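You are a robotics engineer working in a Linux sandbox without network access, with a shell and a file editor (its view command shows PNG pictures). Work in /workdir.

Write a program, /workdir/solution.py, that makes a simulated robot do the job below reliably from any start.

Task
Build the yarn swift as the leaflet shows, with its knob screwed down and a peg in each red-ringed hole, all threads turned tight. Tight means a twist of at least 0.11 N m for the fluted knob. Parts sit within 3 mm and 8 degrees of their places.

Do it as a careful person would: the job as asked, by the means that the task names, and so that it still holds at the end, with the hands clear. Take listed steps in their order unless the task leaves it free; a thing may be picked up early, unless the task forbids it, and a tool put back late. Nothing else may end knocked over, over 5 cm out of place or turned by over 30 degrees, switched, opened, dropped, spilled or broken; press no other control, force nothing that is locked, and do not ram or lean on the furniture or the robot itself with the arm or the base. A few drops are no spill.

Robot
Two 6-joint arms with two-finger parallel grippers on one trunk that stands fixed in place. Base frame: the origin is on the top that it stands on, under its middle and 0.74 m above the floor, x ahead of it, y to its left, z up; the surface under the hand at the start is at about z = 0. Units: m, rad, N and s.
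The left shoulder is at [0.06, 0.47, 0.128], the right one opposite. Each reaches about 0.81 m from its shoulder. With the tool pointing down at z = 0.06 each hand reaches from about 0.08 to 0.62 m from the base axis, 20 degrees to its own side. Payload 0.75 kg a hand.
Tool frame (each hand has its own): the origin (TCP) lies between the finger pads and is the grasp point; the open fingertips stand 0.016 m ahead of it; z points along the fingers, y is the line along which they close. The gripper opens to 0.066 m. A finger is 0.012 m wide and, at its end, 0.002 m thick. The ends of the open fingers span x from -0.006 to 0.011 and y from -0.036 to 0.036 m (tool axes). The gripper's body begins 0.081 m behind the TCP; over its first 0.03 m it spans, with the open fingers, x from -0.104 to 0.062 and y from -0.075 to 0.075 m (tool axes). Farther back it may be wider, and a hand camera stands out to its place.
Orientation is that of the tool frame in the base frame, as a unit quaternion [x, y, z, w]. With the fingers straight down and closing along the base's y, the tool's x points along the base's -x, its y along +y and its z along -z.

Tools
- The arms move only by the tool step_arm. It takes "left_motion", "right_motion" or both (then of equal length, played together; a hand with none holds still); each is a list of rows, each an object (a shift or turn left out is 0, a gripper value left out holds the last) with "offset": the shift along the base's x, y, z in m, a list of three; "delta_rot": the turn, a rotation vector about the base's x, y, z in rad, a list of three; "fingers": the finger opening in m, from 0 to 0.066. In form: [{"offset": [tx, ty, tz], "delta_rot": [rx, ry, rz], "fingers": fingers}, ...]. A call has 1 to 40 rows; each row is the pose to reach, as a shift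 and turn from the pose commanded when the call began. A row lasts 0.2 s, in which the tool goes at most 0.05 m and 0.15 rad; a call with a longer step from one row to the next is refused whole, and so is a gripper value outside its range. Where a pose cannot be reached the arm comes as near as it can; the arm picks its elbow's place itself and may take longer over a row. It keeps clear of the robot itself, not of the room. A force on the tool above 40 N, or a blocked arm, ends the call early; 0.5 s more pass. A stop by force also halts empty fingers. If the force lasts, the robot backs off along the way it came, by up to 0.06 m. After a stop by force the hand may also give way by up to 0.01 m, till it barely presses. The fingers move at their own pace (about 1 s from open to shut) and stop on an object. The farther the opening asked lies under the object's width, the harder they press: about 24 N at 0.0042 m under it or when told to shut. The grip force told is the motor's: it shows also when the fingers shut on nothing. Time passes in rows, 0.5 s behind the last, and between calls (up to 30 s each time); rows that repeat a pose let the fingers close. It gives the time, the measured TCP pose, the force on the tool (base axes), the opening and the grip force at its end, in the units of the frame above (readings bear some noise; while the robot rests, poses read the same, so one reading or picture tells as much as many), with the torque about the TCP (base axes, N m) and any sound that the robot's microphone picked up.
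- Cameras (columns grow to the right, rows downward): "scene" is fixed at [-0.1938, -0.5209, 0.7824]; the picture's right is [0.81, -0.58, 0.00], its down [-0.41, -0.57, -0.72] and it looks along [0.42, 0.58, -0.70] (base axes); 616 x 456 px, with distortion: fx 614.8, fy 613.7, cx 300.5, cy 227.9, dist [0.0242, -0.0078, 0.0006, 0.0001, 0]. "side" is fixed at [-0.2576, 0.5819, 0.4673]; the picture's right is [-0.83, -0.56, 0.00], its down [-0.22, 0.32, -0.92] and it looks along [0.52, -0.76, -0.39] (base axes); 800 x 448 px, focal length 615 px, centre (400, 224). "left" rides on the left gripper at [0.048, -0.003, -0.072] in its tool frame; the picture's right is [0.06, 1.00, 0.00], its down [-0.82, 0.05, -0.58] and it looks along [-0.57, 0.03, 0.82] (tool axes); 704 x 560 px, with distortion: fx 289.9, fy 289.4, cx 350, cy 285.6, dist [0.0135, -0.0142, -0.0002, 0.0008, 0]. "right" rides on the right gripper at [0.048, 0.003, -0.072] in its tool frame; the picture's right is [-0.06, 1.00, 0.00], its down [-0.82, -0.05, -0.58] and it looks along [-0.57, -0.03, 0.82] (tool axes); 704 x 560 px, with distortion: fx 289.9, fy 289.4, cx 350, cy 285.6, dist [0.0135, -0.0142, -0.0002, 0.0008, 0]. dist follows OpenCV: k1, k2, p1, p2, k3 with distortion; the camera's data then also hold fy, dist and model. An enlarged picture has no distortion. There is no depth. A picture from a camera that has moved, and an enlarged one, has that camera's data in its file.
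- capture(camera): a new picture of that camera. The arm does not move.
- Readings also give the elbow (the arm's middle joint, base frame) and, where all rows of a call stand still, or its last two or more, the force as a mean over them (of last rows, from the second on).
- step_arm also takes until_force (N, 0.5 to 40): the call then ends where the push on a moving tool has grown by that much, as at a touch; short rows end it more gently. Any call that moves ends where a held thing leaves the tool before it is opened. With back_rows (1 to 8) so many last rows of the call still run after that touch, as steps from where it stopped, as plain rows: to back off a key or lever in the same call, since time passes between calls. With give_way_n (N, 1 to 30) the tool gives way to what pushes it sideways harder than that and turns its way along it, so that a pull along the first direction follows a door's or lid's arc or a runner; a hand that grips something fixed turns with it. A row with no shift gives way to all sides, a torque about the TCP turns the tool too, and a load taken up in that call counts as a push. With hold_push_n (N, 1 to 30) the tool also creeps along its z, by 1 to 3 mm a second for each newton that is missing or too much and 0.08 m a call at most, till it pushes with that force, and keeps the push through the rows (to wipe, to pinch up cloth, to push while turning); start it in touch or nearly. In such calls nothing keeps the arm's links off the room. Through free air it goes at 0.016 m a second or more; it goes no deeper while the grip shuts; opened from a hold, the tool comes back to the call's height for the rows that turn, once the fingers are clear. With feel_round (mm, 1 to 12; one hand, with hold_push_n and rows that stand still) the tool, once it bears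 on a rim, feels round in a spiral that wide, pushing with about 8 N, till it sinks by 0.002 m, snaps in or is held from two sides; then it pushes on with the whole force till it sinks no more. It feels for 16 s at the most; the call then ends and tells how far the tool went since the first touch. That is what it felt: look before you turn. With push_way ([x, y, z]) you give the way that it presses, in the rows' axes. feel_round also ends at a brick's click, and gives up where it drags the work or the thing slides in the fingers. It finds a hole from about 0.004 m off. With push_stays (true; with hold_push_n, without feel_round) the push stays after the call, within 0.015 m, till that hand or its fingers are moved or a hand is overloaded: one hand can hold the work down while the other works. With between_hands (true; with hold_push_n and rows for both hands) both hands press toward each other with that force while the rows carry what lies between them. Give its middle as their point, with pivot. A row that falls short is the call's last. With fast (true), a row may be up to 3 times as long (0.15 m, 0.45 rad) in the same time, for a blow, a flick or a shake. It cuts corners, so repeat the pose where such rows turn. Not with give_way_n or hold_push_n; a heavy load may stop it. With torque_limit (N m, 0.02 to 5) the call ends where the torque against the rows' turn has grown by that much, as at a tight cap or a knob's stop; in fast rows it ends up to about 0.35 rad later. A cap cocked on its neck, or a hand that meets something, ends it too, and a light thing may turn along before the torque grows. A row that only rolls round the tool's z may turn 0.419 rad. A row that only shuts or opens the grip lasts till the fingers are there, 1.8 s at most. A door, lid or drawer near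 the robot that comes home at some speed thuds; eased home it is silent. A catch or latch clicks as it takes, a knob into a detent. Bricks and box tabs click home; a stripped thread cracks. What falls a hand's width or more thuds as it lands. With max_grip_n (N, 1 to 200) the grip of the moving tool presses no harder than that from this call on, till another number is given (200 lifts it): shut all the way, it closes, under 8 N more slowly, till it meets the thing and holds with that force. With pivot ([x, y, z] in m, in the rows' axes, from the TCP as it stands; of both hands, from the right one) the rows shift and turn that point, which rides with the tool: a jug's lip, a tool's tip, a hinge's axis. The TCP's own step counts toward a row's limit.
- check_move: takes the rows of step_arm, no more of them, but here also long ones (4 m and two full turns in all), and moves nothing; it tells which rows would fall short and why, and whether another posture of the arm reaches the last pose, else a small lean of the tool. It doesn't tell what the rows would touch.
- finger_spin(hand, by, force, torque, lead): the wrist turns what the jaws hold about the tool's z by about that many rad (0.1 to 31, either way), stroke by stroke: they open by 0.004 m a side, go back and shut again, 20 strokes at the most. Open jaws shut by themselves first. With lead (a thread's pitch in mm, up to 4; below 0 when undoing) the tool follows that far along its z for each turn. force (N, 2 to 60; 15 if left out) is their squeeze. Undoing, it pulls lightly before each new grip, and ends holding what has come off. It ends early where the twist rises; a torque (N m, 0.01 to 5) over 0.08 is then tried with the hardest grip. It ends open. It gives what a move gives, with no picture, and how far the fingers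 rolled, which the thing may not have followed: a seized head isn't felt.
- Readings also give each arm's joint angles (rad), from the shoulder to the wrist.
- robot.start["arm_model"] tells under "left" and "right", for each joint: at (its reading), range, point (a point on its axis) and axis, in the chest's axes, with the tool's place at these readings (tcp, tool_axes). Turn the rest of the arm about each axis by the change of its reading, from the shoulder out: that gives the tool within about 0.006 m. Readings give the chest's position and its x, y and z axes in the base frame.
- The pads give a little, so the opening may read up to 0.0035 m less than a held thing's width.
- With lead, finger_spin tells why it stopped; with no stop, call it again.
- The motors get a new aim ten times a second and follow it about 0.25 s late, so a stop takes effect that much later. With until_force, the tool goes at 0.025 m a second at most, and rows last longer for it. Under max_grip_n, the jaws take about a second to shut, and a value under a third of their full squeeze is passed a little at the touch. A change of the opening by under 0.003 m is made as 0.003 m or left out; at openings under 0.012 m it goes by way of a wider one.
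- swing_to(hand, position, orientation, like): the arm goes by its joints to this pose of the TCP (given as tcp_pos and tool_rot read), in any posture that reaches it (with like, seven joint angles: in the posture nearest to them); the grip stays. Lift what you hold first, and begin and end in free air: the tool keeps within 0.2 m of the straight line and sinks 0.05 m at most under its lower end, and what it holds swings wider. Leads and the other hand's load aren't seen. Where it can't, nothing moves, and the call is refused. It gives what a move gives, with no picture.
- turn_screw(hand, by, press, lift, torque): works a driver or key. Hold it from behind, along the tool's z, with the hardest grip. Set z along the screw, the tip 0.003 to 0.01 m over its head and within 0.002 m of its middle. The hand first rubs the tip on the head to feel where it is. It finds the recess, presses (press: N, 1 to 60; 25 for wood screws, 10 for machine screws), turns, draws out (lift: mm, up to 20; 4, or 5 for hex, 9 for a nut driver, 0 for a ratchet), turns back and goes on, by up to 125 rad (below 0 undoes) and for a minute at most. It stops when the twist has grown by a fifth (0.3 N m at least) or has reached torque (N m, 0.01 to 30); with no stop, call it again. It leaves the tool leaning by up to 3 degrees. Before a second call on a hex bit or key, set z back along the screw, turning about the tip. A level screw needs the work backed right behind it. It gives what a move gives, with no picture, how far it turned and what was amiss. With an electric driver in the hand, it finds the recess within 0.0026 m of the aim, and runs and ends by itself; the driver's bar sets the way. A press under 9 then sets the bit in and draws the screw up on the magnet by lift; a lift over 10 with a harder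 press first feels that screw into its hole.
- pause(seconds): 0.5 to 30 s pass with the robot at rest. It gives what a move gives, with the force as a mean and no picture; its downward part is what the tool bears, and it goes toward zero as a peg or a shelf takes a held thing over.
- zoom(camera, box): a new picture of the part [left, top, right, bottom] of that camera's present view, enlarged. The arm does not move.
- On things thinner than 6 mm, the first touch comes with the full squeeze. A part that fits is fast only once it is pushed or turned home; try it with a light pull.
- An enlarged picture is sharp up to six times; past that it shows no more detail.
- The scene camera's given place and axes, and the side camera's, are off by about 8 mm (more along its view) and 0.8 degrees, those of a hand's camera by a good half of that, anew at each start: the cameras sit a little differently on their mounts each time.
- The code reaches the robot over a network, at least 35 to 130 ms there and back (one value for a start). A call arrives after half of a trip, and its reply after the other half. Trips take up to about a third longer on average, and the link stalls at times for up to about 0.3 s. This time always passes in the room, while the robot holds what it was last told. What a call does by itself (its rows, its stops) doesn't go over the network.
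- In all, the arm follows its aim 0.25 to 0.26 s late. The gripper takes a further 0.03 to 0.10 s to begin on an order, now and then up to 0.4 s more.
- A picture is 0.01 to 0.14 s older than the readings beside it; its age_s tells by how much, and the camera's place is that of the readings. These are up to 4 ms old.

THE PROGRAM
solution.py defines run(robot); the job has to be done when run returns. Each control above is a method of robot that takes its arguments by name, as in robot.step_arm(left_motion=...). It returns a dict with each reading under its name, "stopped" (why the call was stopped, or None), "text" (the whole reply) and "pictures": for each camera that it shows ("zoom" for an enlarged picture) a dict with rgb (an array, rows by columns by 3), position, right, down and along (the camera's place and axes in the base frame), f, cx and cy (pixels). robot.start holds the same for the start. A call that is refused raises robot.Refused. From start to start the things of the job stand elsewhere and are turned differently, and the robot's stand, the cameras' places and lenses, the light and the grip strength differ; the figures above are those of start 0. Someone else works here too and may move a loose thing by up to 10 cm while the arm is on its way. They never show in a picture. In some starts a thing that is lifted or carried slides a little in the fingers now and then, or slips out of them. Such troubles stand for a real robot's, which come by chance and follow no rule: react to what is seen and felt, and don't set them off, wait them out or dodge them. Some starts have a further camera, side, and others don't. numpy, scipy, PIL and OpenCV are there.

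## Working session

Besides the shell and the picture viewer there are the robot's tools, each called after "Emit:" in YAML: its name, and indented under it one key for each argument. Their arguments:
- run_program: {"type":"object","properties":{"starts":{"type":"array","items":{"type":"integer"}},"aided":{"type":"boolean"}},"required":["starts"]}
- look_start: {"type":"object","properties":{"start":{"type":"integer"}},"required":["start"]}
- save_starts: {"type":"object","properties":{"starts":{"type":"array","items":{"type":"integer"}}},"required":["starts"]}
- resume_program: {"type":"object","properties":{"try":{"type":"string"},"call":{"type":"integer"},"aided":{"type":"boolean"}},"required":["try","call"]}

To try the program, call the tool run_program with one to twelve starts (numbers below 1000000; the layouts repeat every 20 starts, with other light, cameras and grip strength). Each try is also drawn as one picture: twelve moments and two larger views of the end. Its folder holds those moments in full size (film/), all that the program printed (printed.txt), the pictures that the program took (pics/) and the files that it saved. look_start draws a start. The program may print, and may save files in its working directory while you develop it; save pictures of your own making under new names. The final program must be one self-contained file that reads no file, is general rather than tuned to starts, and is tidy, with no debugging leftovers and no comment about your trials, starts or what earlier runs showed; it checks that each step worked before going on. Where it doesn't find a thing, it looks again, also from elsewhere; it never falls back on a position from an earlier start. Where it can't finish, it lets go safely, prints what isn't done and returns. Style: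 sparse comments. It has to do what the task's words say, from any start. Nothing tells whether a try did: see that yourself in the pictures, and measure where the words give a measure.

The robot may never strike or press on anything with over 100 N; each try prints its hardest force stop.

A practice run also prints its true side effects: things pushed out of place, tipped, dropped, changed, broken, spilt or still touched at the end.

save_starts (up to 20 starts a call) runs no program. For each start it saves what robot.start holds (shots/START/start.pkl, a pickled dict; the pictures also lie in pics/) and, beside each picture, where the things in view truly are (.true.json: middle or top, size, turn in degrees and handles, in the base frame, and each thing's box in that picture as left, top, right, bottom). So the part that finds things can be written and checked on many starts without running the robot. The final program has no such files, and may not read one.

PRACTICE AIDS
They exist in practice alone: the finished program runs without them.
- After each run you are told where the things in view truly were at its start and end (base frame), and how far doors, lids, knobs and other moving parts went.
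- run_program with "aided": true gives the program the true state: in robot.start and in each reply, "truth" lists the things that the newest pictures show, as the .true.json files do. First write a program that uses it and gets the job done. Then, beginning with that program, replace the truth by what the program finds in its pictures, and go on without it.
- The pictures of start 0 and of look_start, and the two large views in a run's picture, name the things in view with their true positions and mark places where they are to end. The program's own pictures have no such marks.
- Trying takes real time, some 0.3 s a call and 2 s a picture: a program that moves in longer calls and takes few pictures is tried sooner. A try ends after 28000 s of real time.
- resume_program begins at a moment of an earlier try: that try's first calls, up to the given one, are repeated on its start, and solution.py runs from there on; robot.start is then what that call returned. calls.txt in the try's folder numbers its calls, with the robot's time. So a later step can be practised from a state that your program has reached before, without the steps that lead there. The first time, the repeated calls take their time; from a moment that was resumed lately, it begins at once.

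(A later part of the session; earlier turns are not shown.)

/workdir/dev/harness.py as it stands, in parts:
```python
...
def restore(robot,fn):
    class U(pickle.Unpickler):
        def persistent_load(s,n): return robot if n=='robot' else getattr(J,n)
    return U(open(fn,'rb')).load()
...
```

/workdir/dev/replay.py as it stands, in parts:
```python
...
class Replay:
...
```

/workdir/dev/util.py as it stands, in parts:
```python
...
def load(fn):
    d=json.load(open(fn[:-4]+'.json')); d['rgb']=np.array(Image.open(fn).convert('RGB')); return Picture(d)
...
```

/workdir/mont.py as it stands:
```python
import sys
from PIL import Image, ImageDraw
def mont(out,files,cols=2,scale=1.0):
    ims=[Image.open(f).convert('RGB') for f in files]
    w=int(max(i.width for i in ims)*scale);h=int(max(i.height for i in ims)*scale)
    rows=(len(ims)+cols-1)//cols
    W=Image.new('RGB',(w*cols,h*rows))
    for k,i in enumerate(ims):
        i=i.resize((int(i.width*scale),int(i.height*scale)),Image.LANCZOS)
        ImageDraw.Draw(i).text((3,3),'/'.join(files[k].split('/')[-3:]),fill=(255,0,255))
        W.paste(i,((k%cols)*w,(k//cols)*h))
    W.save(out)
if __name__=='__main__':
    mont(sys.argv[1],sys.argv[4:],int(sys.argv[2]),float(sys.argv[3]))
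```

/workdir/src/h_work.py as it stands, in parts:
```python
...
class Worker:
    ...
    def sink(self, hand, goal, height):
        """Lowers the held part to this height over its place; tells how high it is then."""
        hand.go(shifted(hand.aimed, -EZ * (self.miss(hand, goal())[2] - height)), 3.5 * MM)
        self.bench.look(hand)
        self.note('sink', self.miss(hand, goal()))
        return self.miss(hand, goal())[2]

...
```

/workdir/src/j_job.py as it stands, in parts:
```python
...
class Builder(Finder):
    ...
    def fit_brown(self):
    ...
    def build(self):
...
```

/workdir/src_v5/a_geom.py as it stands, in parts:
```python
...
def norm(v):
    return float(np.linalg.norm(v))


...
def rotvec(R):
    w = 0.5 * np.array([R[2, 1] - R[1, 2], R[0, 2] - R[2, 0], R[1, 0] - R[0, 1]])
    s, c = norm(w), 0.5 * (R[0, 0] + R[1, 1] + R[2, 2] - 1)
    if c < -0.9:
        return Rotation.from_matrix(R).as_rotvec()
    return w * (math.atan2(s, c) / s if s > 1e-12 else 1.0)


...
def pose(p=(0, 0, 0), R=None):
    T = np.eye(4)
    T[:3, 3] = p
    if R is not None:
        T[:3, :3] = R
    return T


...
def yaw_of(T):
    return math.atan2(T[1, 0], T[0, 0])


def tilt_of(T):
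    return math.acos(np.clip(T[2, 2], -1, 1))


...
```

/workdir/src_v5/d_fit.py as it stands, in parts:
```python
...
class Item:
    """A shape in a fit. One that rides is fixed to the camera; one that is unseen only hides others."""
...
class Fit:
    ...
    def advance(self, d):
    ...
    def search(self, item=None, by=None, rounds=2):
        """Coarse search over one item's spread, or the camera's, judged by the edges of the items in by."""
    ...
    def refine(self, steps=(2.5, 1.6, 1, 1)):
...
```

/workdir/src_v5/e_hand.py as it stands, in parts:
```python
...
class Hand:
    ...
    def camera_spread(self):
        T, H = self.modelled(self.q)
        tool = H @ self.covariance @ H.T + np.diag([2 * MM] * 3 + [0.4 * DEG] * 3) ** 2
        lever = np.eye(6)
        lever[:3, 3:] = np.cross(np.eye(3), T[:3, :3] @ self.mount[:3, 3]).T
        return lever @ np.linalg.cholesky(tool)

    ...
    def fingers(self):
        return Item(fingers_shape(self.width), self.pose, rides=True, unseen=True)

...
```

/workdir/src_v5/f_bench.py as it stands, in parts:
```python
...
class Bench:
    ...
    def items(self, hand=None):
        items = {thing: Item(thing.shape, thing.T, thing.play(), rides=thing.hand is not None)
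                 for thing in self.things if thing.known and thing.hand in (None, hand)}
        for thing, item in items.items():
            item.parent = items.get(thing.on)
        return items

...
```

```bash
cd /workdir && python mont.py pics/tmp.png 3 0.65 runs/039_start142/look047.jpg runs/039_start142/look048.jpg runs/039_start142/look049.jpg runs/039_start145/look022.jpg runs/039_start145/look024.jpg runs/039_start145/look025.jpg; sed -n 17,26p runs/039_start145/looks.txt | cut -c1-150
```

```text
look17 @47 l d=1.6mm 0.2deg boa:0.91/164 bas:0.31/147 *bro:0.87/339 was:0.19/23 kno:0.90/32 peg:0.89/26
look18 @49 l d=0.2mm 0.1deg boa:0.90/153 bas:0.94/109 *bro:0.85/393 kno:0.81/32 peg:0.79/16
look19 @53 l d=0.4mm 0.1deg boa:0.88/116 bas:0.95/67 *^bro:0.84/477 kno:0.94/16 peg:0.79/18
look20 @55 l d=2.7mm 0.8deg boa:0.73/56 *bas:0.70/161 ^bro:0.70/478 pal:0.83/125 peg:0.81/31
look21 @62 l d=0.3mm 0.2deg boa:0.78/52 *bas:0.66/164 ^bro:0.73/478 pal:0.85/116 kno:0.94/18 peg:0.83/35
look22 @64 l d=0.3mm 0.0deg boa:0.90/56 bas:0.70/164 ^bro:0.75/480 pal:0.86/113 kno:0.94/16 peg:0.81/27
look23 @66 l d=0.2mm 0.1deg boa:0.88/59 bas:0.70/164 ^bro:0.76/478 pal:0.88/111 kno:0.94/16 peg:0.82/28
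look24 @68 l d=0.2mm 0.1deg boa:0.86/65 bas:0.69/167 ^bro:0.72/488 pal:0.89/112 kno:0.94/16 peg:0.83/30
look25 @70 l d=0.7mm 0.1deg boa:0.85/87 bas:0.65/161 *bro:0.43/488 pal:0.88/110 kno:0.95/22 peg:0.85/39
look26 @74 l d=1.4mm 0.3deg boa:0.69/172 bas:0.22/299 pal:0.99/101 was:0.21/53 kno:0.94/32 peg:0.84/59
```

View /workdir/pics/tmp.png

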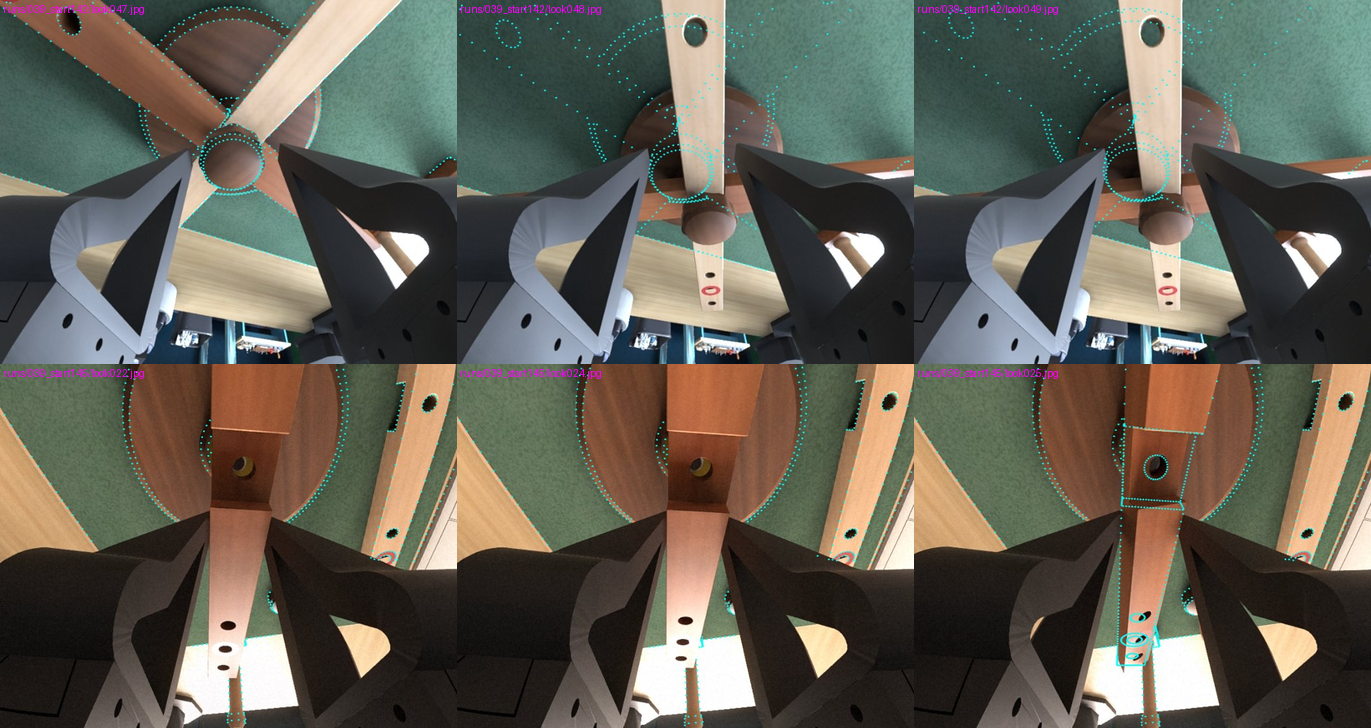

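```bash
cd /workdir && python - <<'E'
import sys; sys.path[:0]=['dev']
from util import *
np.set_printoptions(precision=1)
L=pickle.load(open('runs/039_start142/log.pkl','rb'))
for i in range(144,176):
    n,k,r=L[i]
    if 'right_tcp_pos' in r:
        m=k.get('right_motion')
        print(i,n,'%.1f'%r['time'],len(m) if m else '',np.array(r['right_tcp_pos'])*1e3,'w%.1f'%(r['right_gripper_width']*1e3),'F',r['right_wrist_force'],'T',r['right_torque'],'q6 %.2f'%r['right_joint angles'][6],r['stopped'],[l for l in r['text'].split('\n') if 'sound' in l or 'heard' in l])
    else: print(i,n)
E
```

```text
144 step_arm 309.1 40 [348.    5.7  99.1] w45.9 F [0.6, 2.0, 0.9] T [-0.04, 0.01, -0.03] q6 -2.47 None []
145 step_arm 310.1 2 [348.7   6.   99.6] w45.9 F [1.7, 2.1, 0.9] T [-0.02, 0.05, -0.02] q6 -2.60 None []
146 capture
147 step_arm 312.6 7 [346.    4.9  91.9] w45.9 F [0.2, 2.0, 0.9] T [0.03, -0.04, -0.01] q6 -2.59 None []
148 step_arm 314.6 7 [346.4   5.2  97.2] w45.9 F [-0.9, 1.2, 0.9] T [0.0, 0.01, -0.01] q6 -2.60 None []
149 step_arm 316.2 2 [345.8   4.9  95.2] w32.3 F [-1.3, -0.6, 1.3] T [0.09, 0.02, 0.01] q6 -2.60 None []
150 step_arm 324.9 40 [346.8   4.4  94. ] w32.3 F [-2.1, -1.7, 1.5] T [0.17, -0.25, 0.03] q6 2.60 None []
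151 step_arm 325.7 1 [346.8   4.4  93.9] w32.3 F [-1.7, -0.6, 2.5] T [0.12, -0.17, 0.07] q6 2.60 None []
152 step_arm 326.9 2 [347.4   3.8  93.6] w46.2 F [0.9, 1.3, 0.2] T [-0.03, 0.01, 0.02] q6 2.61 None []
153 step_arm 328.2 3 [347.7   4.   98.9] w46.2 F [-1.2, -3.4, -0.8] T [0.01, 0.03, 0.04] q6 2.61 None []
154 step_arm 336.9 40 [349.4   5.2 101.3] w46.2 F [0.6, 4.0, 1.5] T [-0.03, 0.05, -0.02] q6 -2.47 None []
155 step_arm 337.9 2 [348.4   4.3 102. ] w46.2 F [-0.4, 0.1, -0.6] T [-0.06, 0.02, -0.07] q6 -2.60 None []
156 capture
157 step_arm 340.4 7 [346.1   4.3  89.2] w46.2 F [1.6, 2.3, 1.3] T [0.0, 0.03, 0.02] q6 -2.59 None []
158 step_arm 342.5 7 [346.8   4.6  98. ] w46.2 F [-0.8, -0.4, 1.3] T [-0.03, 0.06, -0.04] q6 -2.59 None []
159 step_arm 344.5 7 [342.9   9.8 104.7] w46.2 F [-1.3, 3.0, 12.2] T [-0.31, -0.05, -0.06] q6 -2.59 None []
160 step_arm 346.5 7 [348.1   2.5  91.3] w46.2 F [-1.0, 0.1, 0.5] T [0.07, 0.0, -0.03] q6 -2.60 None []
161 step_arm 348.5 7 [341.9   9.4 104.7] w46.2 F [-2.9, 0.4, 12.7] T [-0.31, -0.07, -0.08] q6 -2.59 None []
162 step_arm 350.6 7 [342.3   9.  104.4] w45.9 F [-4.1, -0.3, 14.1] T [-0.19, -0.15, -0.02] q6 -2.60 None []
163 step_arm 352.6 7 [350.    0.9  82.7] w46.2 F [-2.5, -1.6, 1.6] T [0.07, 0.0, 0.02] q6 -2.60 None []
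164 step_arm 354.6 7 [348.9   2.2  82. ] w46.2 F [1.3, 1.5, 4.2] T [0.12, 0.09, -0.03] q6 -2.59 None []
165 step_arm 360.5 2 [347.7   4.   82.1] w37.7 F [-0.6, 2.8, -0.8] T [-0.14, -0.27, -0.04] q6 -2.60 None []
166 step_arm 369.9 40 [363.4  -9.4  82.8] w0.0 F [0.2, -6.2, 0.1] T [0.03, 0.01, 0.06] q6 2.60 None []
167 step_arm 370.8 1 [363.4  -9.4  82.8] w0.0 F [1.5, -2.9, 0.7] T [0.01, 0.06, 0.07] q6 2.60 None []
168 step_arm 372.4 2 [375.4 -14.5  83.7] w44.5 F [4.5, -2.7, -1.1] T [0.07, 0.02, -0.1] q6 2.61 None []
169 step_arm 373.6 3 [372.  -11.8  91.4] w45.2 F [1.8, -5.1, -2.6] T [0.04, -0.05, 0.0] q6 2.61 None []
170 step_arm 382.2 40 [351.6   3.5  94.2] w45.6 F [-0.3, -0.5, 0.3] T [0.0, -0.07, -0.04] q6 -2.47 None []
171 step_arm 383.2 2 [351.9   3.1  94.2] w45.6 F [-1.0, -1.3, -0.1] T [0.02, 0.0, -0.04] q6 -2.59 None []
172 capture
173 capture
174 pause 386.1  [352.1   3.1  94.1] w45.6 F [-1.1, -0.6, 0.3] T [0.03, 0.01, 0.01] q6 -2.59 None []
175 step_arm 387.3 2 [352.6   3.3  93.8] w53.7 F [0.5, 1.4, 0.8] T [-0.06, 0.01, -0.02] q6 -2.60 None []
```

```bash
cd /workdir && python - <<'E'
import sys; sys.path[:0]=['dev']
from util import *
from collections import Counter
np.set_printoptions(precision=1)
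C={};long=[]
for run in sorted(glob.glob('runs/039_*')+glob.glob('runs/031_*')):
    L=pickle.load(open(run+'/log.pkl','rb')); seq=[]
    for i,(n,k,r) in enumerate(L):
        h='left' if 'left_motion' in k else 'right'; m=k.get(h+'_motion')
        if n=='step_arm' and len(m)==7 and norm(m[-1]['offset'])<0.02 and m[1]['offset'][2]>m[-1]['offset'][2]+0.002 and 'fingers' not in m[0]:
            seq.append((i,h,np.array(r[h+'_tcp_pos'])*1e3,r[h+'_gripper_width']*1e3,r[h+'_wrist_force'][2]))
        elif seq:
            w=seq[0][3]; kind='knobopen' if 44.5<w<47 else 'peg' if w<15 else 'other'
            C.setdefault(kind,[]).append(seq)
            if len(seq)>=6: long.append((run[-12:],seq))
            seq=[]
for kind,S in C.items():
    print(kind,sorted(Counter(map(len,S)).items()))
    for j in range(3):
        E=np.array([s[j][2]-s[-1][2] for s in S if len(s)>j+1])
        print('  hop',j,len(E),'z mean %.1f sd %.1f'%(E[:,2].mean(),E[:,2].std()),'xy rms %.1f'%np.sqrt((E[:,:2]**2).sum(1).mean()))
for run,s in long[:24]: print(run,s[0][0],s[0][1][0],'w%.0f'%s[0][3],' '.join('%.0f/%.1f'%((x[2]-s[-1][2])[2],norm((x[2]-s[-1][2])[:2]))+'!'*(x[4]>8) for x in s))
print(len(long))
E
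```

```text
other [(1, 147), (2, 47), (3, 27), (4, 9), (5, 7), (6, 2), (7, 1), (8, 2)]
  hop 0 95 z mean -1.5 sd 1.7 xy rms 1.4
  hop 1 48 z mean -0.9 sd 1.7 xy rms 1.4
  hop 2 21 z mean -0.6 sd 1.9 xy rms 1.5
knobopen [(1, 69), (2, 37), (3, 16), (4, 9), (5, 5), (6, 1), (7, 1), (8, 7)]
  hop 0 76 z mean 0.1 sd 2.9 xy rms 2.0
  hop 1 39 z mean 0.6 sd 3.8 xy rms 1.9
  hop 2 23 z mean 1.3 sd 5.3 xy rms 2.9
peg [(1, 51), (2, 33), (3, 31), (4, 17), (5, 9), (6, 4), (7, 1), (8, 7)]
  hop 0 102 z mean -0.6 sd 1.6 xy rms 1.2
  hop 1 69 z mean -0.3 sd 1.5 xy rms 1.3
  hop 2 38 z mean -0.1 sd 1.6 xy rms 1.3
031_start105 260 r w13 -5/1.3 1/0.1 2/0.7 0/1.1 -2/0.8 0/0.0
031_start107 371 r w13 1/1.1 -3/1.7 1/1.1 -6/2.6 3/1.8 1/1.4 -1/1.6 0/0.0
031_start108 61 l w25 -3/0.7 -1/0.7 -2/2.0 -3/1.4 0/0.8 1/1.1 -1/1.0 0/0.0
031_start108 170 r w46 3/2.1 -2/0.7 1/1.7 -1/1.8 -2/1.6 -4/2.2 1/3.1 0/0.0
031_start108 198 r w46 16/10.3! 1/2.8 -2/2.8 8/4.6 16/11.2! 16/10.7! -4/1.7 0/0.0
031_start108 214 r w46 -3/5.1 -1/2.1 1/1.4 0/2.2 1/1.7 -0/1.7 0/0.0
031_start108 359 l w13 -3/1.5 -1/0.9 -2/3.7 0/2.9 1/3.0 -3/2.2 -1/2.3 0/0.0
031_start108 381 l w13 -0/2.3 -1/1.2 0/1.0 1/1.6 1/1.4 -2/0.8 -3/1.1 0/0.0
031_start113 123 r w46 5/4.1 3/2.2 -2/4.7 7/2.8 15/10.1! 15/10.1! -2/2.6 0/0.0
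039_start139 203 r w46 -2/0.8 -1/0.9 2/1.3 -3/1.8 -1/1.3 0/0.0
039_start141 63 l w25 -2/1.3 0/1.4 0/1.1 1/1.4 -0/0.4 0/0.0
039_start142 131 r w46 2/2.1 11/3.9! 1/1.8 -1/4.2 11/5.9! -5/3.7 -2/3.1 0/0.0
039_start142 157 r w46 7/3.5 16/3.2 23/9.7! 9/0.9 23/10.0! 22/9.5! 1/1.7 0/0.0
039_start142 309 l w13 -0/0.8 -1/0.6 -1/0.8 -2/1.8 -2/2.0 1/0.4 -2/0.9 0/0.0
039_start145 329 l w13 -4/0.4 -2/2.6 0/1.7 -0/0.2 -1/2.4 0/0.0
039_start145 342 l w13 -1/1.7 -2/0.8 -2/0.7 2/0.4 3/0.8 -1/0.9 2/1.1 0/0.0
039_start145 418 r w13 -2/0.5 -1/0.7 -2/0.9 -2/2.6 1/1.1 0/0.0
039_start148 147 r w33 -0/1.2 -3/2.5 0/0.9 0/1.0 -4/0.6 2/1.4 0/0.0
039_start148 165 r w32 2/0.6 2/0.9 -2/4.2 4/0.7 2/0.5 0/0.0
039_start148 196 r w46 0/0.2 10/6.2! 10/6.0! -10/7.7 -7/3.6 -2/3.3 -4/2.2 0/0.0
039_start148 287 r w13 1/0.8 1/0.9 1/0.7 0/1.3 2/1.3 0/0.0
039_start148 356 r w13 -1/1.9 -0/2.2 1/1.1 -2/0.4 1/1.7 1/1.5 -0/0.9 0/0.0
039_start148 409 r w13 2/0.6 0/0.6 -1/0.9 2/2.0 0/0.9 0/2.5 0/0.0
039_start148 512 r w13 1/1.7 -1/0.4 4/0.3 0/1.5 2/1.6 3/1.5 3/1.6 0/0.0
26
```

```bash
cd /workdir && cp -r src src_v6 && cat > dev/rp.py <<'E'
"""rp.py run ckcall step: replays one step from a checkpoint, printing each sink."""
import sys
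from harness import *
from replay import Replay,End
def resume(run,call):
    R=Replay(os.path.abspath(run)); R.k=call; R.n=sum(len(r['pictures']) for _,_,r in R.L[1:call+1])
    return R,restore(R,f'{run}/c{call}.ck')
if __name__=='__main__':
    run,call,step=sys.argv[1],int(sys.argv[2]),sys.argv[3]
    R,B=resume(run,call); b=B.bench
    def note(s,kind,*a):
        if kind=='sink':
            h=next(h for h in b.hands if h.held); m=a[0]/MM
            print(R.k,'miss',m,'in tool',h.pose[:3,:3].T@m*[1,1,0],'grip',h.grip[:3,3]/MM,rotvec(h.grip[:3,:3]@DOWN)/DEG,'tilt %.1f'%(tilt_of(h.held.T)/DEG),'base',b.base.T[:3,3]/MM,'yaw %.1f'%(yaw_of(b.brown.T)/DEG))
    Worker.note=note
    try: getattr(B,step)()
    except (End,Trouble) as e: print('end',e)
E
python dev/rp.py runs/039_start148 265 fit_peg 2>&1 | cut -c1-190; ls runs/039_start145/*.ck;  python dev/rp.py runs/039_start145 45 fit_brown 2>&1 | cut -c1-190
```

```text
283 miss [ 0.1  0.6 12.8] in tool [-0.6 -0.  -0. ] grip [ 1.5  0.3 82.9] [-0.3 -0.1 -0.1] tilt 0.2 base [236.6  29.9   9. ] yaw -56.7
285 miss [-0.1  0.5 12.9] in tool [-0.5  0.1 -0. ] grip [ 1.5  0.3 83. ] [-0.3 -0.1 -0.1] tilt 0.1 base [236.8  30.    9. ] yaw -57.0
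299 miss [ 0.5  0.3 13. ] in tool [-0.5 -0.5 -0. ] grip [ 1.5  0.1 83. ] [-0.2 -0.1 -0.1] tilt 0.2 base [236.6  29.9   9. ] yaw -57.0
301 miss [ 0.  -0.6 12.3] in tool [ 0.6 -0.3 -0. ] grip [ 1.5  0.2 83. ] [-0.2 -0.1 -0.1] tilt 0.2 base [236.7  30.1   9. ] yaw -57.0
309 miss [ 0.5  0.6 13.3] in tool [-0.7 -0.5 -0. ] grip [ 1.6  0.1 83. ] [-0.1 -0.  -0.1] tilt 0.3 base [236.7  30.    9. ] yaw -56.9
311 miss [ 0.1 -0.5 12.9] in tool [ 0.5 -0.3 -0. ] grip [ 1.5  0.1 82.9] [-0.1 -0.1 -0.1] tilt 0.3 base [236.7  30.1   9. ] yaw -56.8
321 miss [ 0.4  0.3 13.2] in tool [-0.2 -0.3 -0. ] grip [ 0.5 -0.3 82.9] [ 0.2 -1.  -0.1] tilt 0.1 base [236.5  29.9   9. ] yaw -57.6
323 miss [ 0.2  0.2 13.3] in tool [-0.  -0.1 -0. ] grip [ 0.5 -0.3 82.9] [ 0.2 -0.9 -0.1] tilt 0.1 base [236.8  30.    9. ] yaw -57.8
333 miss [-1.  -0.1 12.5] in tool [ 0.5  0.9 -0. ] grip [ 0.6 -0.1 82.9] [ 0.1 -0.8 -0.1] tilt 0.2 base [236.6  30.    9. ] yaw -57.9
335 miss [-1.1 -0.3 12.4] in tool [ 0.7  1.  -0. ] grip [ 0.7 -0.1 82.9] [ 0.1 -0.8 -0.1] tilt 0.1 base [236.6  30.    9. ] yaw -57.9
347 miss [ 1.  -0.2 13.2] in tool [ 0.1 -1.  -0. ] grip [ 0.6 -0.1 82.9] [ 0.  -0.8 -0.1] tilt 0.1 base [236.7  30.    9. ] yaw -57.7
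349 miss [ 2.1  0.6 14.1] in tool [-1.  -1.9 -0. ] grip [ 0.7 -0.1 83. ] [ 0.  -0.7 -0.1] tilt 0.1 base [236.7  30.    9. ] yaw -57.6
368 miss [ 0.1  2.4 14. ] in tool [-2.2  0.6 -0. ] grip [ 0.5 -0.1 82.9] [ 0.1 -1.  -0.1] tilt 0.3 base [236.7  30.    9.1] yaw -57.5
380 miss [ 1.2 -0.5 13.3] in tool [ 0.4 -1.4 -0. ] grip [ 0.4 -0.1 82.9] [ 0.  -1.  -0.1] tilt 0.2 base [236.7  30.    9.1] yaw -57.1
382 miss [ 0.5 -0.8 13. ] in tool [ 0.8 -0.7 -0. ] grip [ 0.4 -0.1 82.9] [ 0.  -1.  -0.1] tilt 0.1 base [236.9  30.1   9.1] yaw -56.7
392 miss [-0.3  0.8 12.9] in tool [-0.4  0.5 -0. ] grip [ 0.5 -0.1 82.9] [ 0.1 -0.9 -0.1] tilt 0.1 base [236.7  30.    9.1] yaw -56.2
394 miss [-0.5  0.4 12.9] in tool [-0.1  0.6 -0. ] grip [ 0.4 -0.1 82.9] [ 0.  -1.  -0.1] tilt 0.1 base [236.8  30.    9.1] yaw -56.2
407 miss [ 0.6  0.7 13.8] in tool [-0.6 -0.4 -0. ] grip [ 0.5 -0.1 82.9] [ 0.  -1.  -0.1] tilt 0.1 base [236.8  30.    9.1] yaw -56.2
420 miss [-0.3 -0.8 12.8] in tool [ 1.1  0.1 -0. ] grip [ 0.3 -0.1 82.9] [ 0.  -1.  -0.1] tilt 0.1 base [236.6  29.9   9.1] yaw -55.6
422 miss [-0.1 -0.5  8.9] in tool [ 0.7  0.  -0. ] grip [ 0.3 -0.1 82.9] [ 0.  -1.1 -0.1] tilt 0.1 base [236.5  29.9   9.1] yaw -55.6
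424 miss [-0.  -0.3  4.7] in tool [ 0.4 -0.1 -0. ] grip [ 0.3 -0.1 82.9] [ 0.  -1.1 -0.1] tilt 0.1 base [236.5  30.    9.1] yaw -55.6
426 miss [-0.  -0.5  1.1] in tool [ 0.5 -0.1 -0. ] grip [ 0.1 -0.1 82.8] [ 0.1 -1.2 -0.1] tilt 0.3 base [236.5  29.9   9.1] yaw -55.6
runs/039_start145/c134.ck
runs/039_start145/c15.ck
runs/039_start145/c173.ck
runs/039_start145/c202.ck
runs/039_start145/c316.ck
runs/039_start145/c368.ck
runs/039_start145/c406.ck
runs/039_start145/c437.ck
runs/039_start145/c45.ck
runs/039_start145/c70.ck
64 miss [-0.2 -0.8 26. ] in tool [-0.5  0.6 -0. ] grip [28.9 -0.2 18.6] [ 1.3 -0.3 -0.1] tilt 0.3 base [353.1  50.6   9. ] yaw -104.8
66 miss [-0.3 -0.9 25. ] in tool [-0.6  0.6 -0. ] grip [28.9 -0.2 18.6] [ 1.3 -0.3 -0.1] tilt 0.5 base [353.   50.4   9.1] yaw -104.8
68 miss [-0.  -1.1 25.1] in tool [-0.8  1.  -0. ] grip [29.3 -0.2 16.8] [ 1.1  3.1 -0.4] tilt 3.7 base [353.1  50.4   9.1] yaw -104.6
end the brown bar is not where it was left
```

```bash
cd /workdir && python mont.py pics/tmp.png 2 1 runs/039_start145/look017.jpg runs/039_start145/look020.jpg runs/039_start145/look026.jpg runs/039_start145/look012.jpg; sed -n 1,16p runs/039_start145/looks.txt | cut -c1-150
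```

```text
look1 @7 l d=18.1mm 2.4deg boa:0.86/105 bas:0.79/193 pal:0.98/154 was:0.96/39 peg:0.93/23 peg:0.83/56
look2 @9 l d=1.1mm 0.2deg boa:0.97/173 bas:0.94/265 bro:0.86/170 pal:0.85/108 was:0.93/30 kno:0.87/39 peg:0.85/57 peg:0.80/20
look3 @13 r d=15.6mm 4.7deg boa:0.82/99 bas:0.87/154 pal:0.61/123 kno:0.62/53 peg:0.88/20 peg:0.83/53
look4 @15 r d=7.1mm 0.8deg boa:0.98/141 bas:0.86/245 bro:0.91/188 pal:0.91/144 kno:0.90/51 peg:0.84/43 peg:0.85/57
look5 @19 l d=0.5mm 0.4deg boa:0.99/131 bro:0.94/36 pal:0.95/122 *was:1.00/79 peg:0.89/94
look6 @21 l d=0.5mm 0.2deg boa:0.97/112 pal:0.86/91 *was:0.98/96 peg:0.92/69
look7 @25 l d=0.4mm 0.1deg boa:0.94/117 pal:0.90/119 *^was:0.98/93 peg:0.87/78
look8 @27 l d=1.6mm 0.4deg boa:0.88/80 *bas:0.90/258 pal:0.81/158 ^was:1.00/94
look9 @30 l d=0.5mm 0.1deg boa:0.93/76 *bas:0.92/251 pal:0.89/157 ^was:1.00/94
look10 @32 l d=0.4mm 0.1deg boa:1.00/57 bas:0.93/250 pal:0.94/151 ^was:1.00/94
look11 @34 l d=0.3mm 0.1deg boa:1.00/51 bas:0.93/284 pal:0.88/147 ^was:0.95/94
look12 @36 l d=1.0mm 0.1deg boa:0.61/32 bas:0.90/309 pal:0.86/124 ^was:0.84/93
look13 @38 l d=0.6mm 0.1deg boa:0.54/30 bas:0.91/317 pal:0.92/110 ^was:0.81/94
look14 @40 l d=2.5mm 0.3deg boa:1.00/29 bas:0.89/310 pal:0.89/100 ^was:0.79/94
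look15 @42 l d=1.3mm 0.1deg boa:1.00/33 bas:0.91/317 pal:0.97/124 *was:0.93/78
look16 @45 l d=1.5mm 0.2deg boa:0.73/78 bas:0.92/342 pal:0.88/205 *was:0.95/53
```

View /workdir/pics/tmp.png

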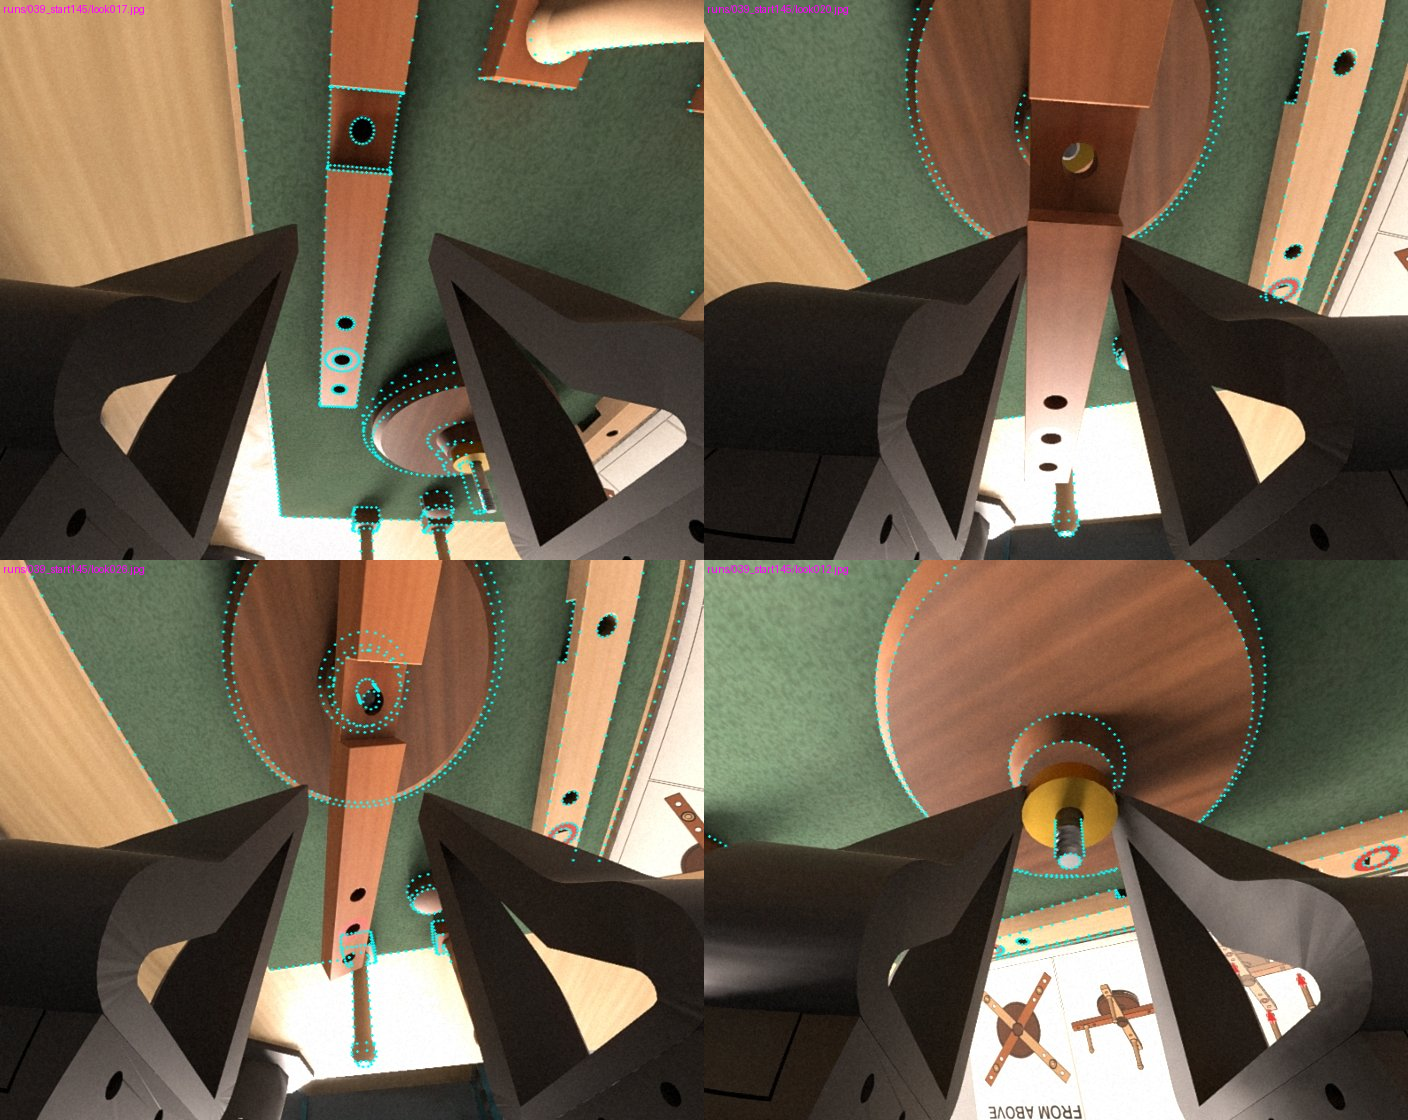

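```bash
cd /workdir && cat > /tmp/t1.py <<'E'
import sys; sys.path[:0]=['/workdir/dev']
from rp import *
import copy,time
R,B=resume('runs/039_start145',45); b=B.bench
old=Bench.look
def look(s,hand,focus=None,loose=None,picture=None):
    picture=picture or hand.picture()
    if R.k==55:
        picture.pose=hand.pose@hand.mount; cam=picture.pose
        for seed in range(12):
            picture.pose=cam; t0=time.time()
            items=s.items(hand); items[hand.held].unseen=True
            fit=Fit([picture],[*items.values(),hand.fingers()],hand.camera_spread()); fit.rng=np.random.default_rng(seed)
            if seed>=6:
                fit.advance(fit.rng.normal(size=len(fit.state))*0.7)
            fit.search(by=[i for t,i in items.items() if not t.hand]); fit.search(items[focus]); fit.refine()
            rel=inv(fit.camera)@items[focus].T
            print(seed,'%.2fs'%(time.time()-t0),' '.join('%s %.2f/%d'%(t.name[:3],i.support,i.shown) for t,i in items.items() if i.shown>15),'cam',gap(fit.camera,cam)[:3]/MM,'base',items[focus].T[:3,3]/MM,'rel',cam[:3,:3]@rel[:3,3]/MM)
        raise SystemExit
    r=old(s,hand,focus,loose,picture); print(R.k,'base',b.base.T[:3,3]/MM,'pale',b.pale.T[:3,3]/MM); return r
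Bench.look=look
print(b.base.T[:3,3]/MM,b.board.T[:3,3]/MM)
B.fit_brown()
E
python /tmp/t1.py
```

```text
[348.5  51.2   8.9] [364.8  50.9   0. ]
47 base [348.5  51.2   8.9] pale [473.5  52.    8.5]
49 base [354.8  50.5   9. ] pale [473.5  52.    8.5]
53 base [354.8  50.4   9. ] pale [473.5  52.    8.5]
0 0.30s boa 0.48/130 bas 0.12/299 pal 0.67/126 was 0.15/59 peg 0.61/58 cam [ 3.1 -0.  -3.1] base [354.1  49.5   8.9] rel [   2.5  -18.  -168.4]
1 0.29s boa 0.49/130 bas 0.12/299 pal 0.67/126 was 0.15/59 peg 0.57/58 cam [ 3.   0.  -3.1] base [354.1  49.5   8.9] rel [   2.5  -18.  -168.4]
2 0.28s boa 0.50/130 bas 0.11/299 pal 0.82/126 was 0.15/59 peg 0.57/58 cam [ 3.   0.3 -3.1] base [354.   49.7   8.9] rel [   2.5  -18.1 -168.5]
3 0.29s boa 0.48/130 bas 0.12/299 pal 0.71/126 was 0.15/59 peg 0.57/58 cam [ 2.6  0.5 -3.1] base [353.9  49.9   8.9] rel [   2.6  -18.  -168.4]
4 0.27s boa 0.47/130 bas 0.12/299 pal 0.76/126 was 0.15/59 peg 0.55/58 cam [ 2.5  0.5 -3.1] base [353.8  49.9   8.9] rel [   2.5  -18.  -168.4]
5 0.28s boa 0.48/131 bas 0.12/299 pal 0.74/126 was 0.15/59 peg 0.57/58 cam [ 2.6  0.5 -3.1] base [353.8  49.9   8.9] rel [   2.5  -18.  -168.4]
6 0.28s boa 0.43/126 bas 0.21/296 pal 0.96/144 was 0.10/57 peg 0.68/58 cam [-0.1 -0.7  0.5] base [352.2  50.5   9. ] rel [   1.1  -18.2 -171.9]
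7 0.28s boa 0.52/130 bas 0.12/299 pal 0.67/126 was 0.15/59 peg 0.59/58 cam [ 3.1  0.  -3.1] base [354.1  49.5   8.9] rel [   2.5  -18.  -168.4]
8 0.28s boa 0.59/130 bas 0.15/301 pal 0.81/123 was 0.15/59 peg 0.68/58 cam [ 0.3  0.7 -3. ] base [353.9  50.    9. ] rel [   2.6  -18.1 -168.6]
9 0.28s boa 0.48/129 bas 0.11/299 pal 0.80/124 was 0.20/58 peg 0.15/58 cam [ 0.8  1.1 -3.1] base [353.   50.2   8.9] rel [   2.6  -18.  -168.5]
10 0.29s boa 0.42/126 bas 0.22/299 pal 0.96/144 was 0.14/56 peg 0.68/58 cam [-0.1 -0.7  0.5] base [352.2  50.5   9. ] rel [   1.1  -18.2 -171.9]
11 0.29s boa 0.49/131 bas 0.12/299 pal 0.82/124 was 0.15/58 peg 0.59/58 cam [ 2.   0.4 -3.2] base [353.7  49.8   8.9] rel [   2.6  -18.  -168.4]
```

```bash
cd /workdir && cat > dev/second.py <<'E'
"""Replays runs; at each look tries other ways of fitting and tells where they do better."""
import sys; sys.path[:0]=['/workdir/src_v6']
import j_job
from rp import *
import copy,time
old=Bench.look
def variant(s,hand,focus,loose,picture,how):
    picture.pose=hand.pose@hand.mount
    items=s.items(hand)
    if loose is not None: items[focus].loose=loose
    if hand.held: items[hand.held]=Item(hand.held.shape,hand.pose@hand.grip,rides=True,unseen=True)
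    fit=Fit([picture],[*items.values(),hand.fingers()],hand.camera_spread())
    free=[i for t,i in items.items() if not t.hand and (loose is None or t is not focus)]
    if how==0:
        fit.search(by=free)
        if focus and not focus.hand: fit.search(items[focus])
    elif how==1:
        fit.refine((1,)); lead=max(free,key=lambda i:i.shown*(3 if i is items.get(focus) else 1))
        fit=Fit([picture],fit.items,fit.camera_loose)
        fit.search(by=[lead])
        for t,i in items.items():
            if i is not lead and not t.hand and not t.on and t is not s.board and i.shown>25 or t is focus and not t.hand: fit.search(i)
    elif how==2:
        if focus and not focus.hand and loose is not None: fit.search(items[focus])
    fit.refine()
    key=focus if focus and not focus.hand else max((t for t in items if not t.hand and t is not s.board),key=lambda t:items[t].shown,default=s.board)
    return sum(i.support*i.shown for t,i in items.items() if not t.hand)/sum(i.shown+1e-9 for t,i in items.items() if not t.hand),{t:(inv(fit.camera)@i.T)[:3,3] for t,i in items.items()},key,' '.join('%s%.2f/%d'%(t.name[:3],i.support,i.shown) for t,i in items.items() if i.shown>25)
for run in sys.argv[1:]:
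    R=Replay(os.path.abspath(run)); N=[0,0]
    def look(s,hand,focus=None,loose=None,picture=None):
        picture=picture or hand.picture(); N[0]+=1
        if hand.held: hand.held.T=hand.pose@hand.grip
        V=[variant(s,hand,focus,loose,picture,k) for k in range(3)]; key=V[0][2]
        k=int(np.argmax([v[0] for v in V])); d=norm(V[k][1][key]-V[0][1][key])/MM
        if V[k][0]>V[0][0]+0.03 and d>0.7:
            print(run[-8:],'L%d'%N[0],focus and focus.name[:3],'held' if hand.held else '',np.round([v[0] for v in V],2).tolist(),'d %.1f'%d,'|',V[0][3],'|',V[k][3],flush=True)
        r=old(s,hand,focus,loose,picture)
        if s.base.known: D.append((inv(s.board.T)@s.base.T)[:2,3]/MM)
        return r
    Bench.look=look; D=[]; j_job.print=lambda *a:None
    try: Builder(R).build()
    except End as e: print('ended',e)
    D=np.array(D); print(run[-8:],'looks',N[0],'base drift',np.abs(D[3:]-np.median(D[3:],axis=0)).max(0),'sd',D[3:].std(0),flush=True)
E
(timeout 3400 python dev/second.py runs/039_start145 runs/039_start138 runs/039_start139 runs/039_start140 runs/039_start141 runs/039_start142 > /tmp/s0.txt 2>&1 & timeout 3400 python dev/second.py runs/039_start143 runs/039_start146 runs/039_start147 runs/039_start148 runs/039_start156 runs/039_start164 > /tmp/s1.txt 2>&1 & sleep 570; cut -c1-220 /tmp/s0.txt /tmp/s1.txt)
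```

```text
start145 L20 bas held [0.76, 0.95, 0.69] d 3.5 | boa0.73/56 bas0.70/161 pal0.84/126 peg0.81/31 | boa1.00/58 bas0.96/163 pal0.96/144 peg0.81/31
start145 L21 bas held [0.76, 0.94, 0.76] d 3.3 | boa0.78/52 bas0.68/164 pal0.85/116 peg0.83/35 | boa1.00/53 bas0.97/169 pal0.90/137 peg0.86/35
start145 L22 None held [0.79, 0.96, 0.79] d 3.1 | boa0.88/56 bas0.70/164 pal0.86/113 peg0.81/27 | boa0.99/57 bas0.97/166 pal0.95/133 peg0.82/28
start145 L23 None held [0.8, 0.96, 0.79] d 3.0 | boa0.88/59 bas0.70/164 pal0.88/111 peg0.82/28 | boa0.99/60 bas0.95/167 pal0.98/133 peg0.82/28
start145 L24 None held [0.8, 0.94, 0.79] d 3.0 | boa0.91/58 bas0.69/167 pal0.90/111 peg0.78/27 | boa0.98/58 bas0.95/166 pal0.95/134 peg0.82/28
start145 L26 None  [0.52, 0.63, 0.53] d 4.3 | boa0.69/172 bas0.22/299 pal0.99/101 was0.21/53 kno0.94/32 peg0.84/59 | boa0.72/164 bas0.45/295 pal0.99/111 was0.24/49 kno0.94/32 peg0.82/57
start145 L27 None  [0.35, 0.51, 0.36] d 8.2 | boa0.83/138 bas0.12/214 bro0.17/349 pal0.53/152 peg0.70/47 | boa0.16/128 bas0.78/231 bro0.27/360 pal0.96/144 peg0.56/51
start145 L28 None  [0.77, 0.91, 0.77] d 2.1 | boa1.00/120 bas0.94/79 bro0.85/120 pal0.51/235 kno0.88/43 peg0.81/54 | boa0.87/120 bas0.95/78 bro0.85/120 pal0.97/228 kno0.88/42 peg0.83/54
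start145 L98 pal held [0.84, 0.89, 0.89] d 1.3 | boa0.88/117 pal0.78/116 peg0.88/59 | boa0.98/122 pal0.80/114 peg0.88/59
start145 looks 139 base drift [ 6.2 19.1] sd [1.1 1.7]
start143 L80 None held [0.83, 0.89, 0.88] d 1.3 | boa0.77/102 pal0.83/119 peg0.97/32 | boa0.89/102 pal0.86/119 peg0.97/32
start143 looks 115 base drift [1.1 1.1] sd [0.3 0.6]
```

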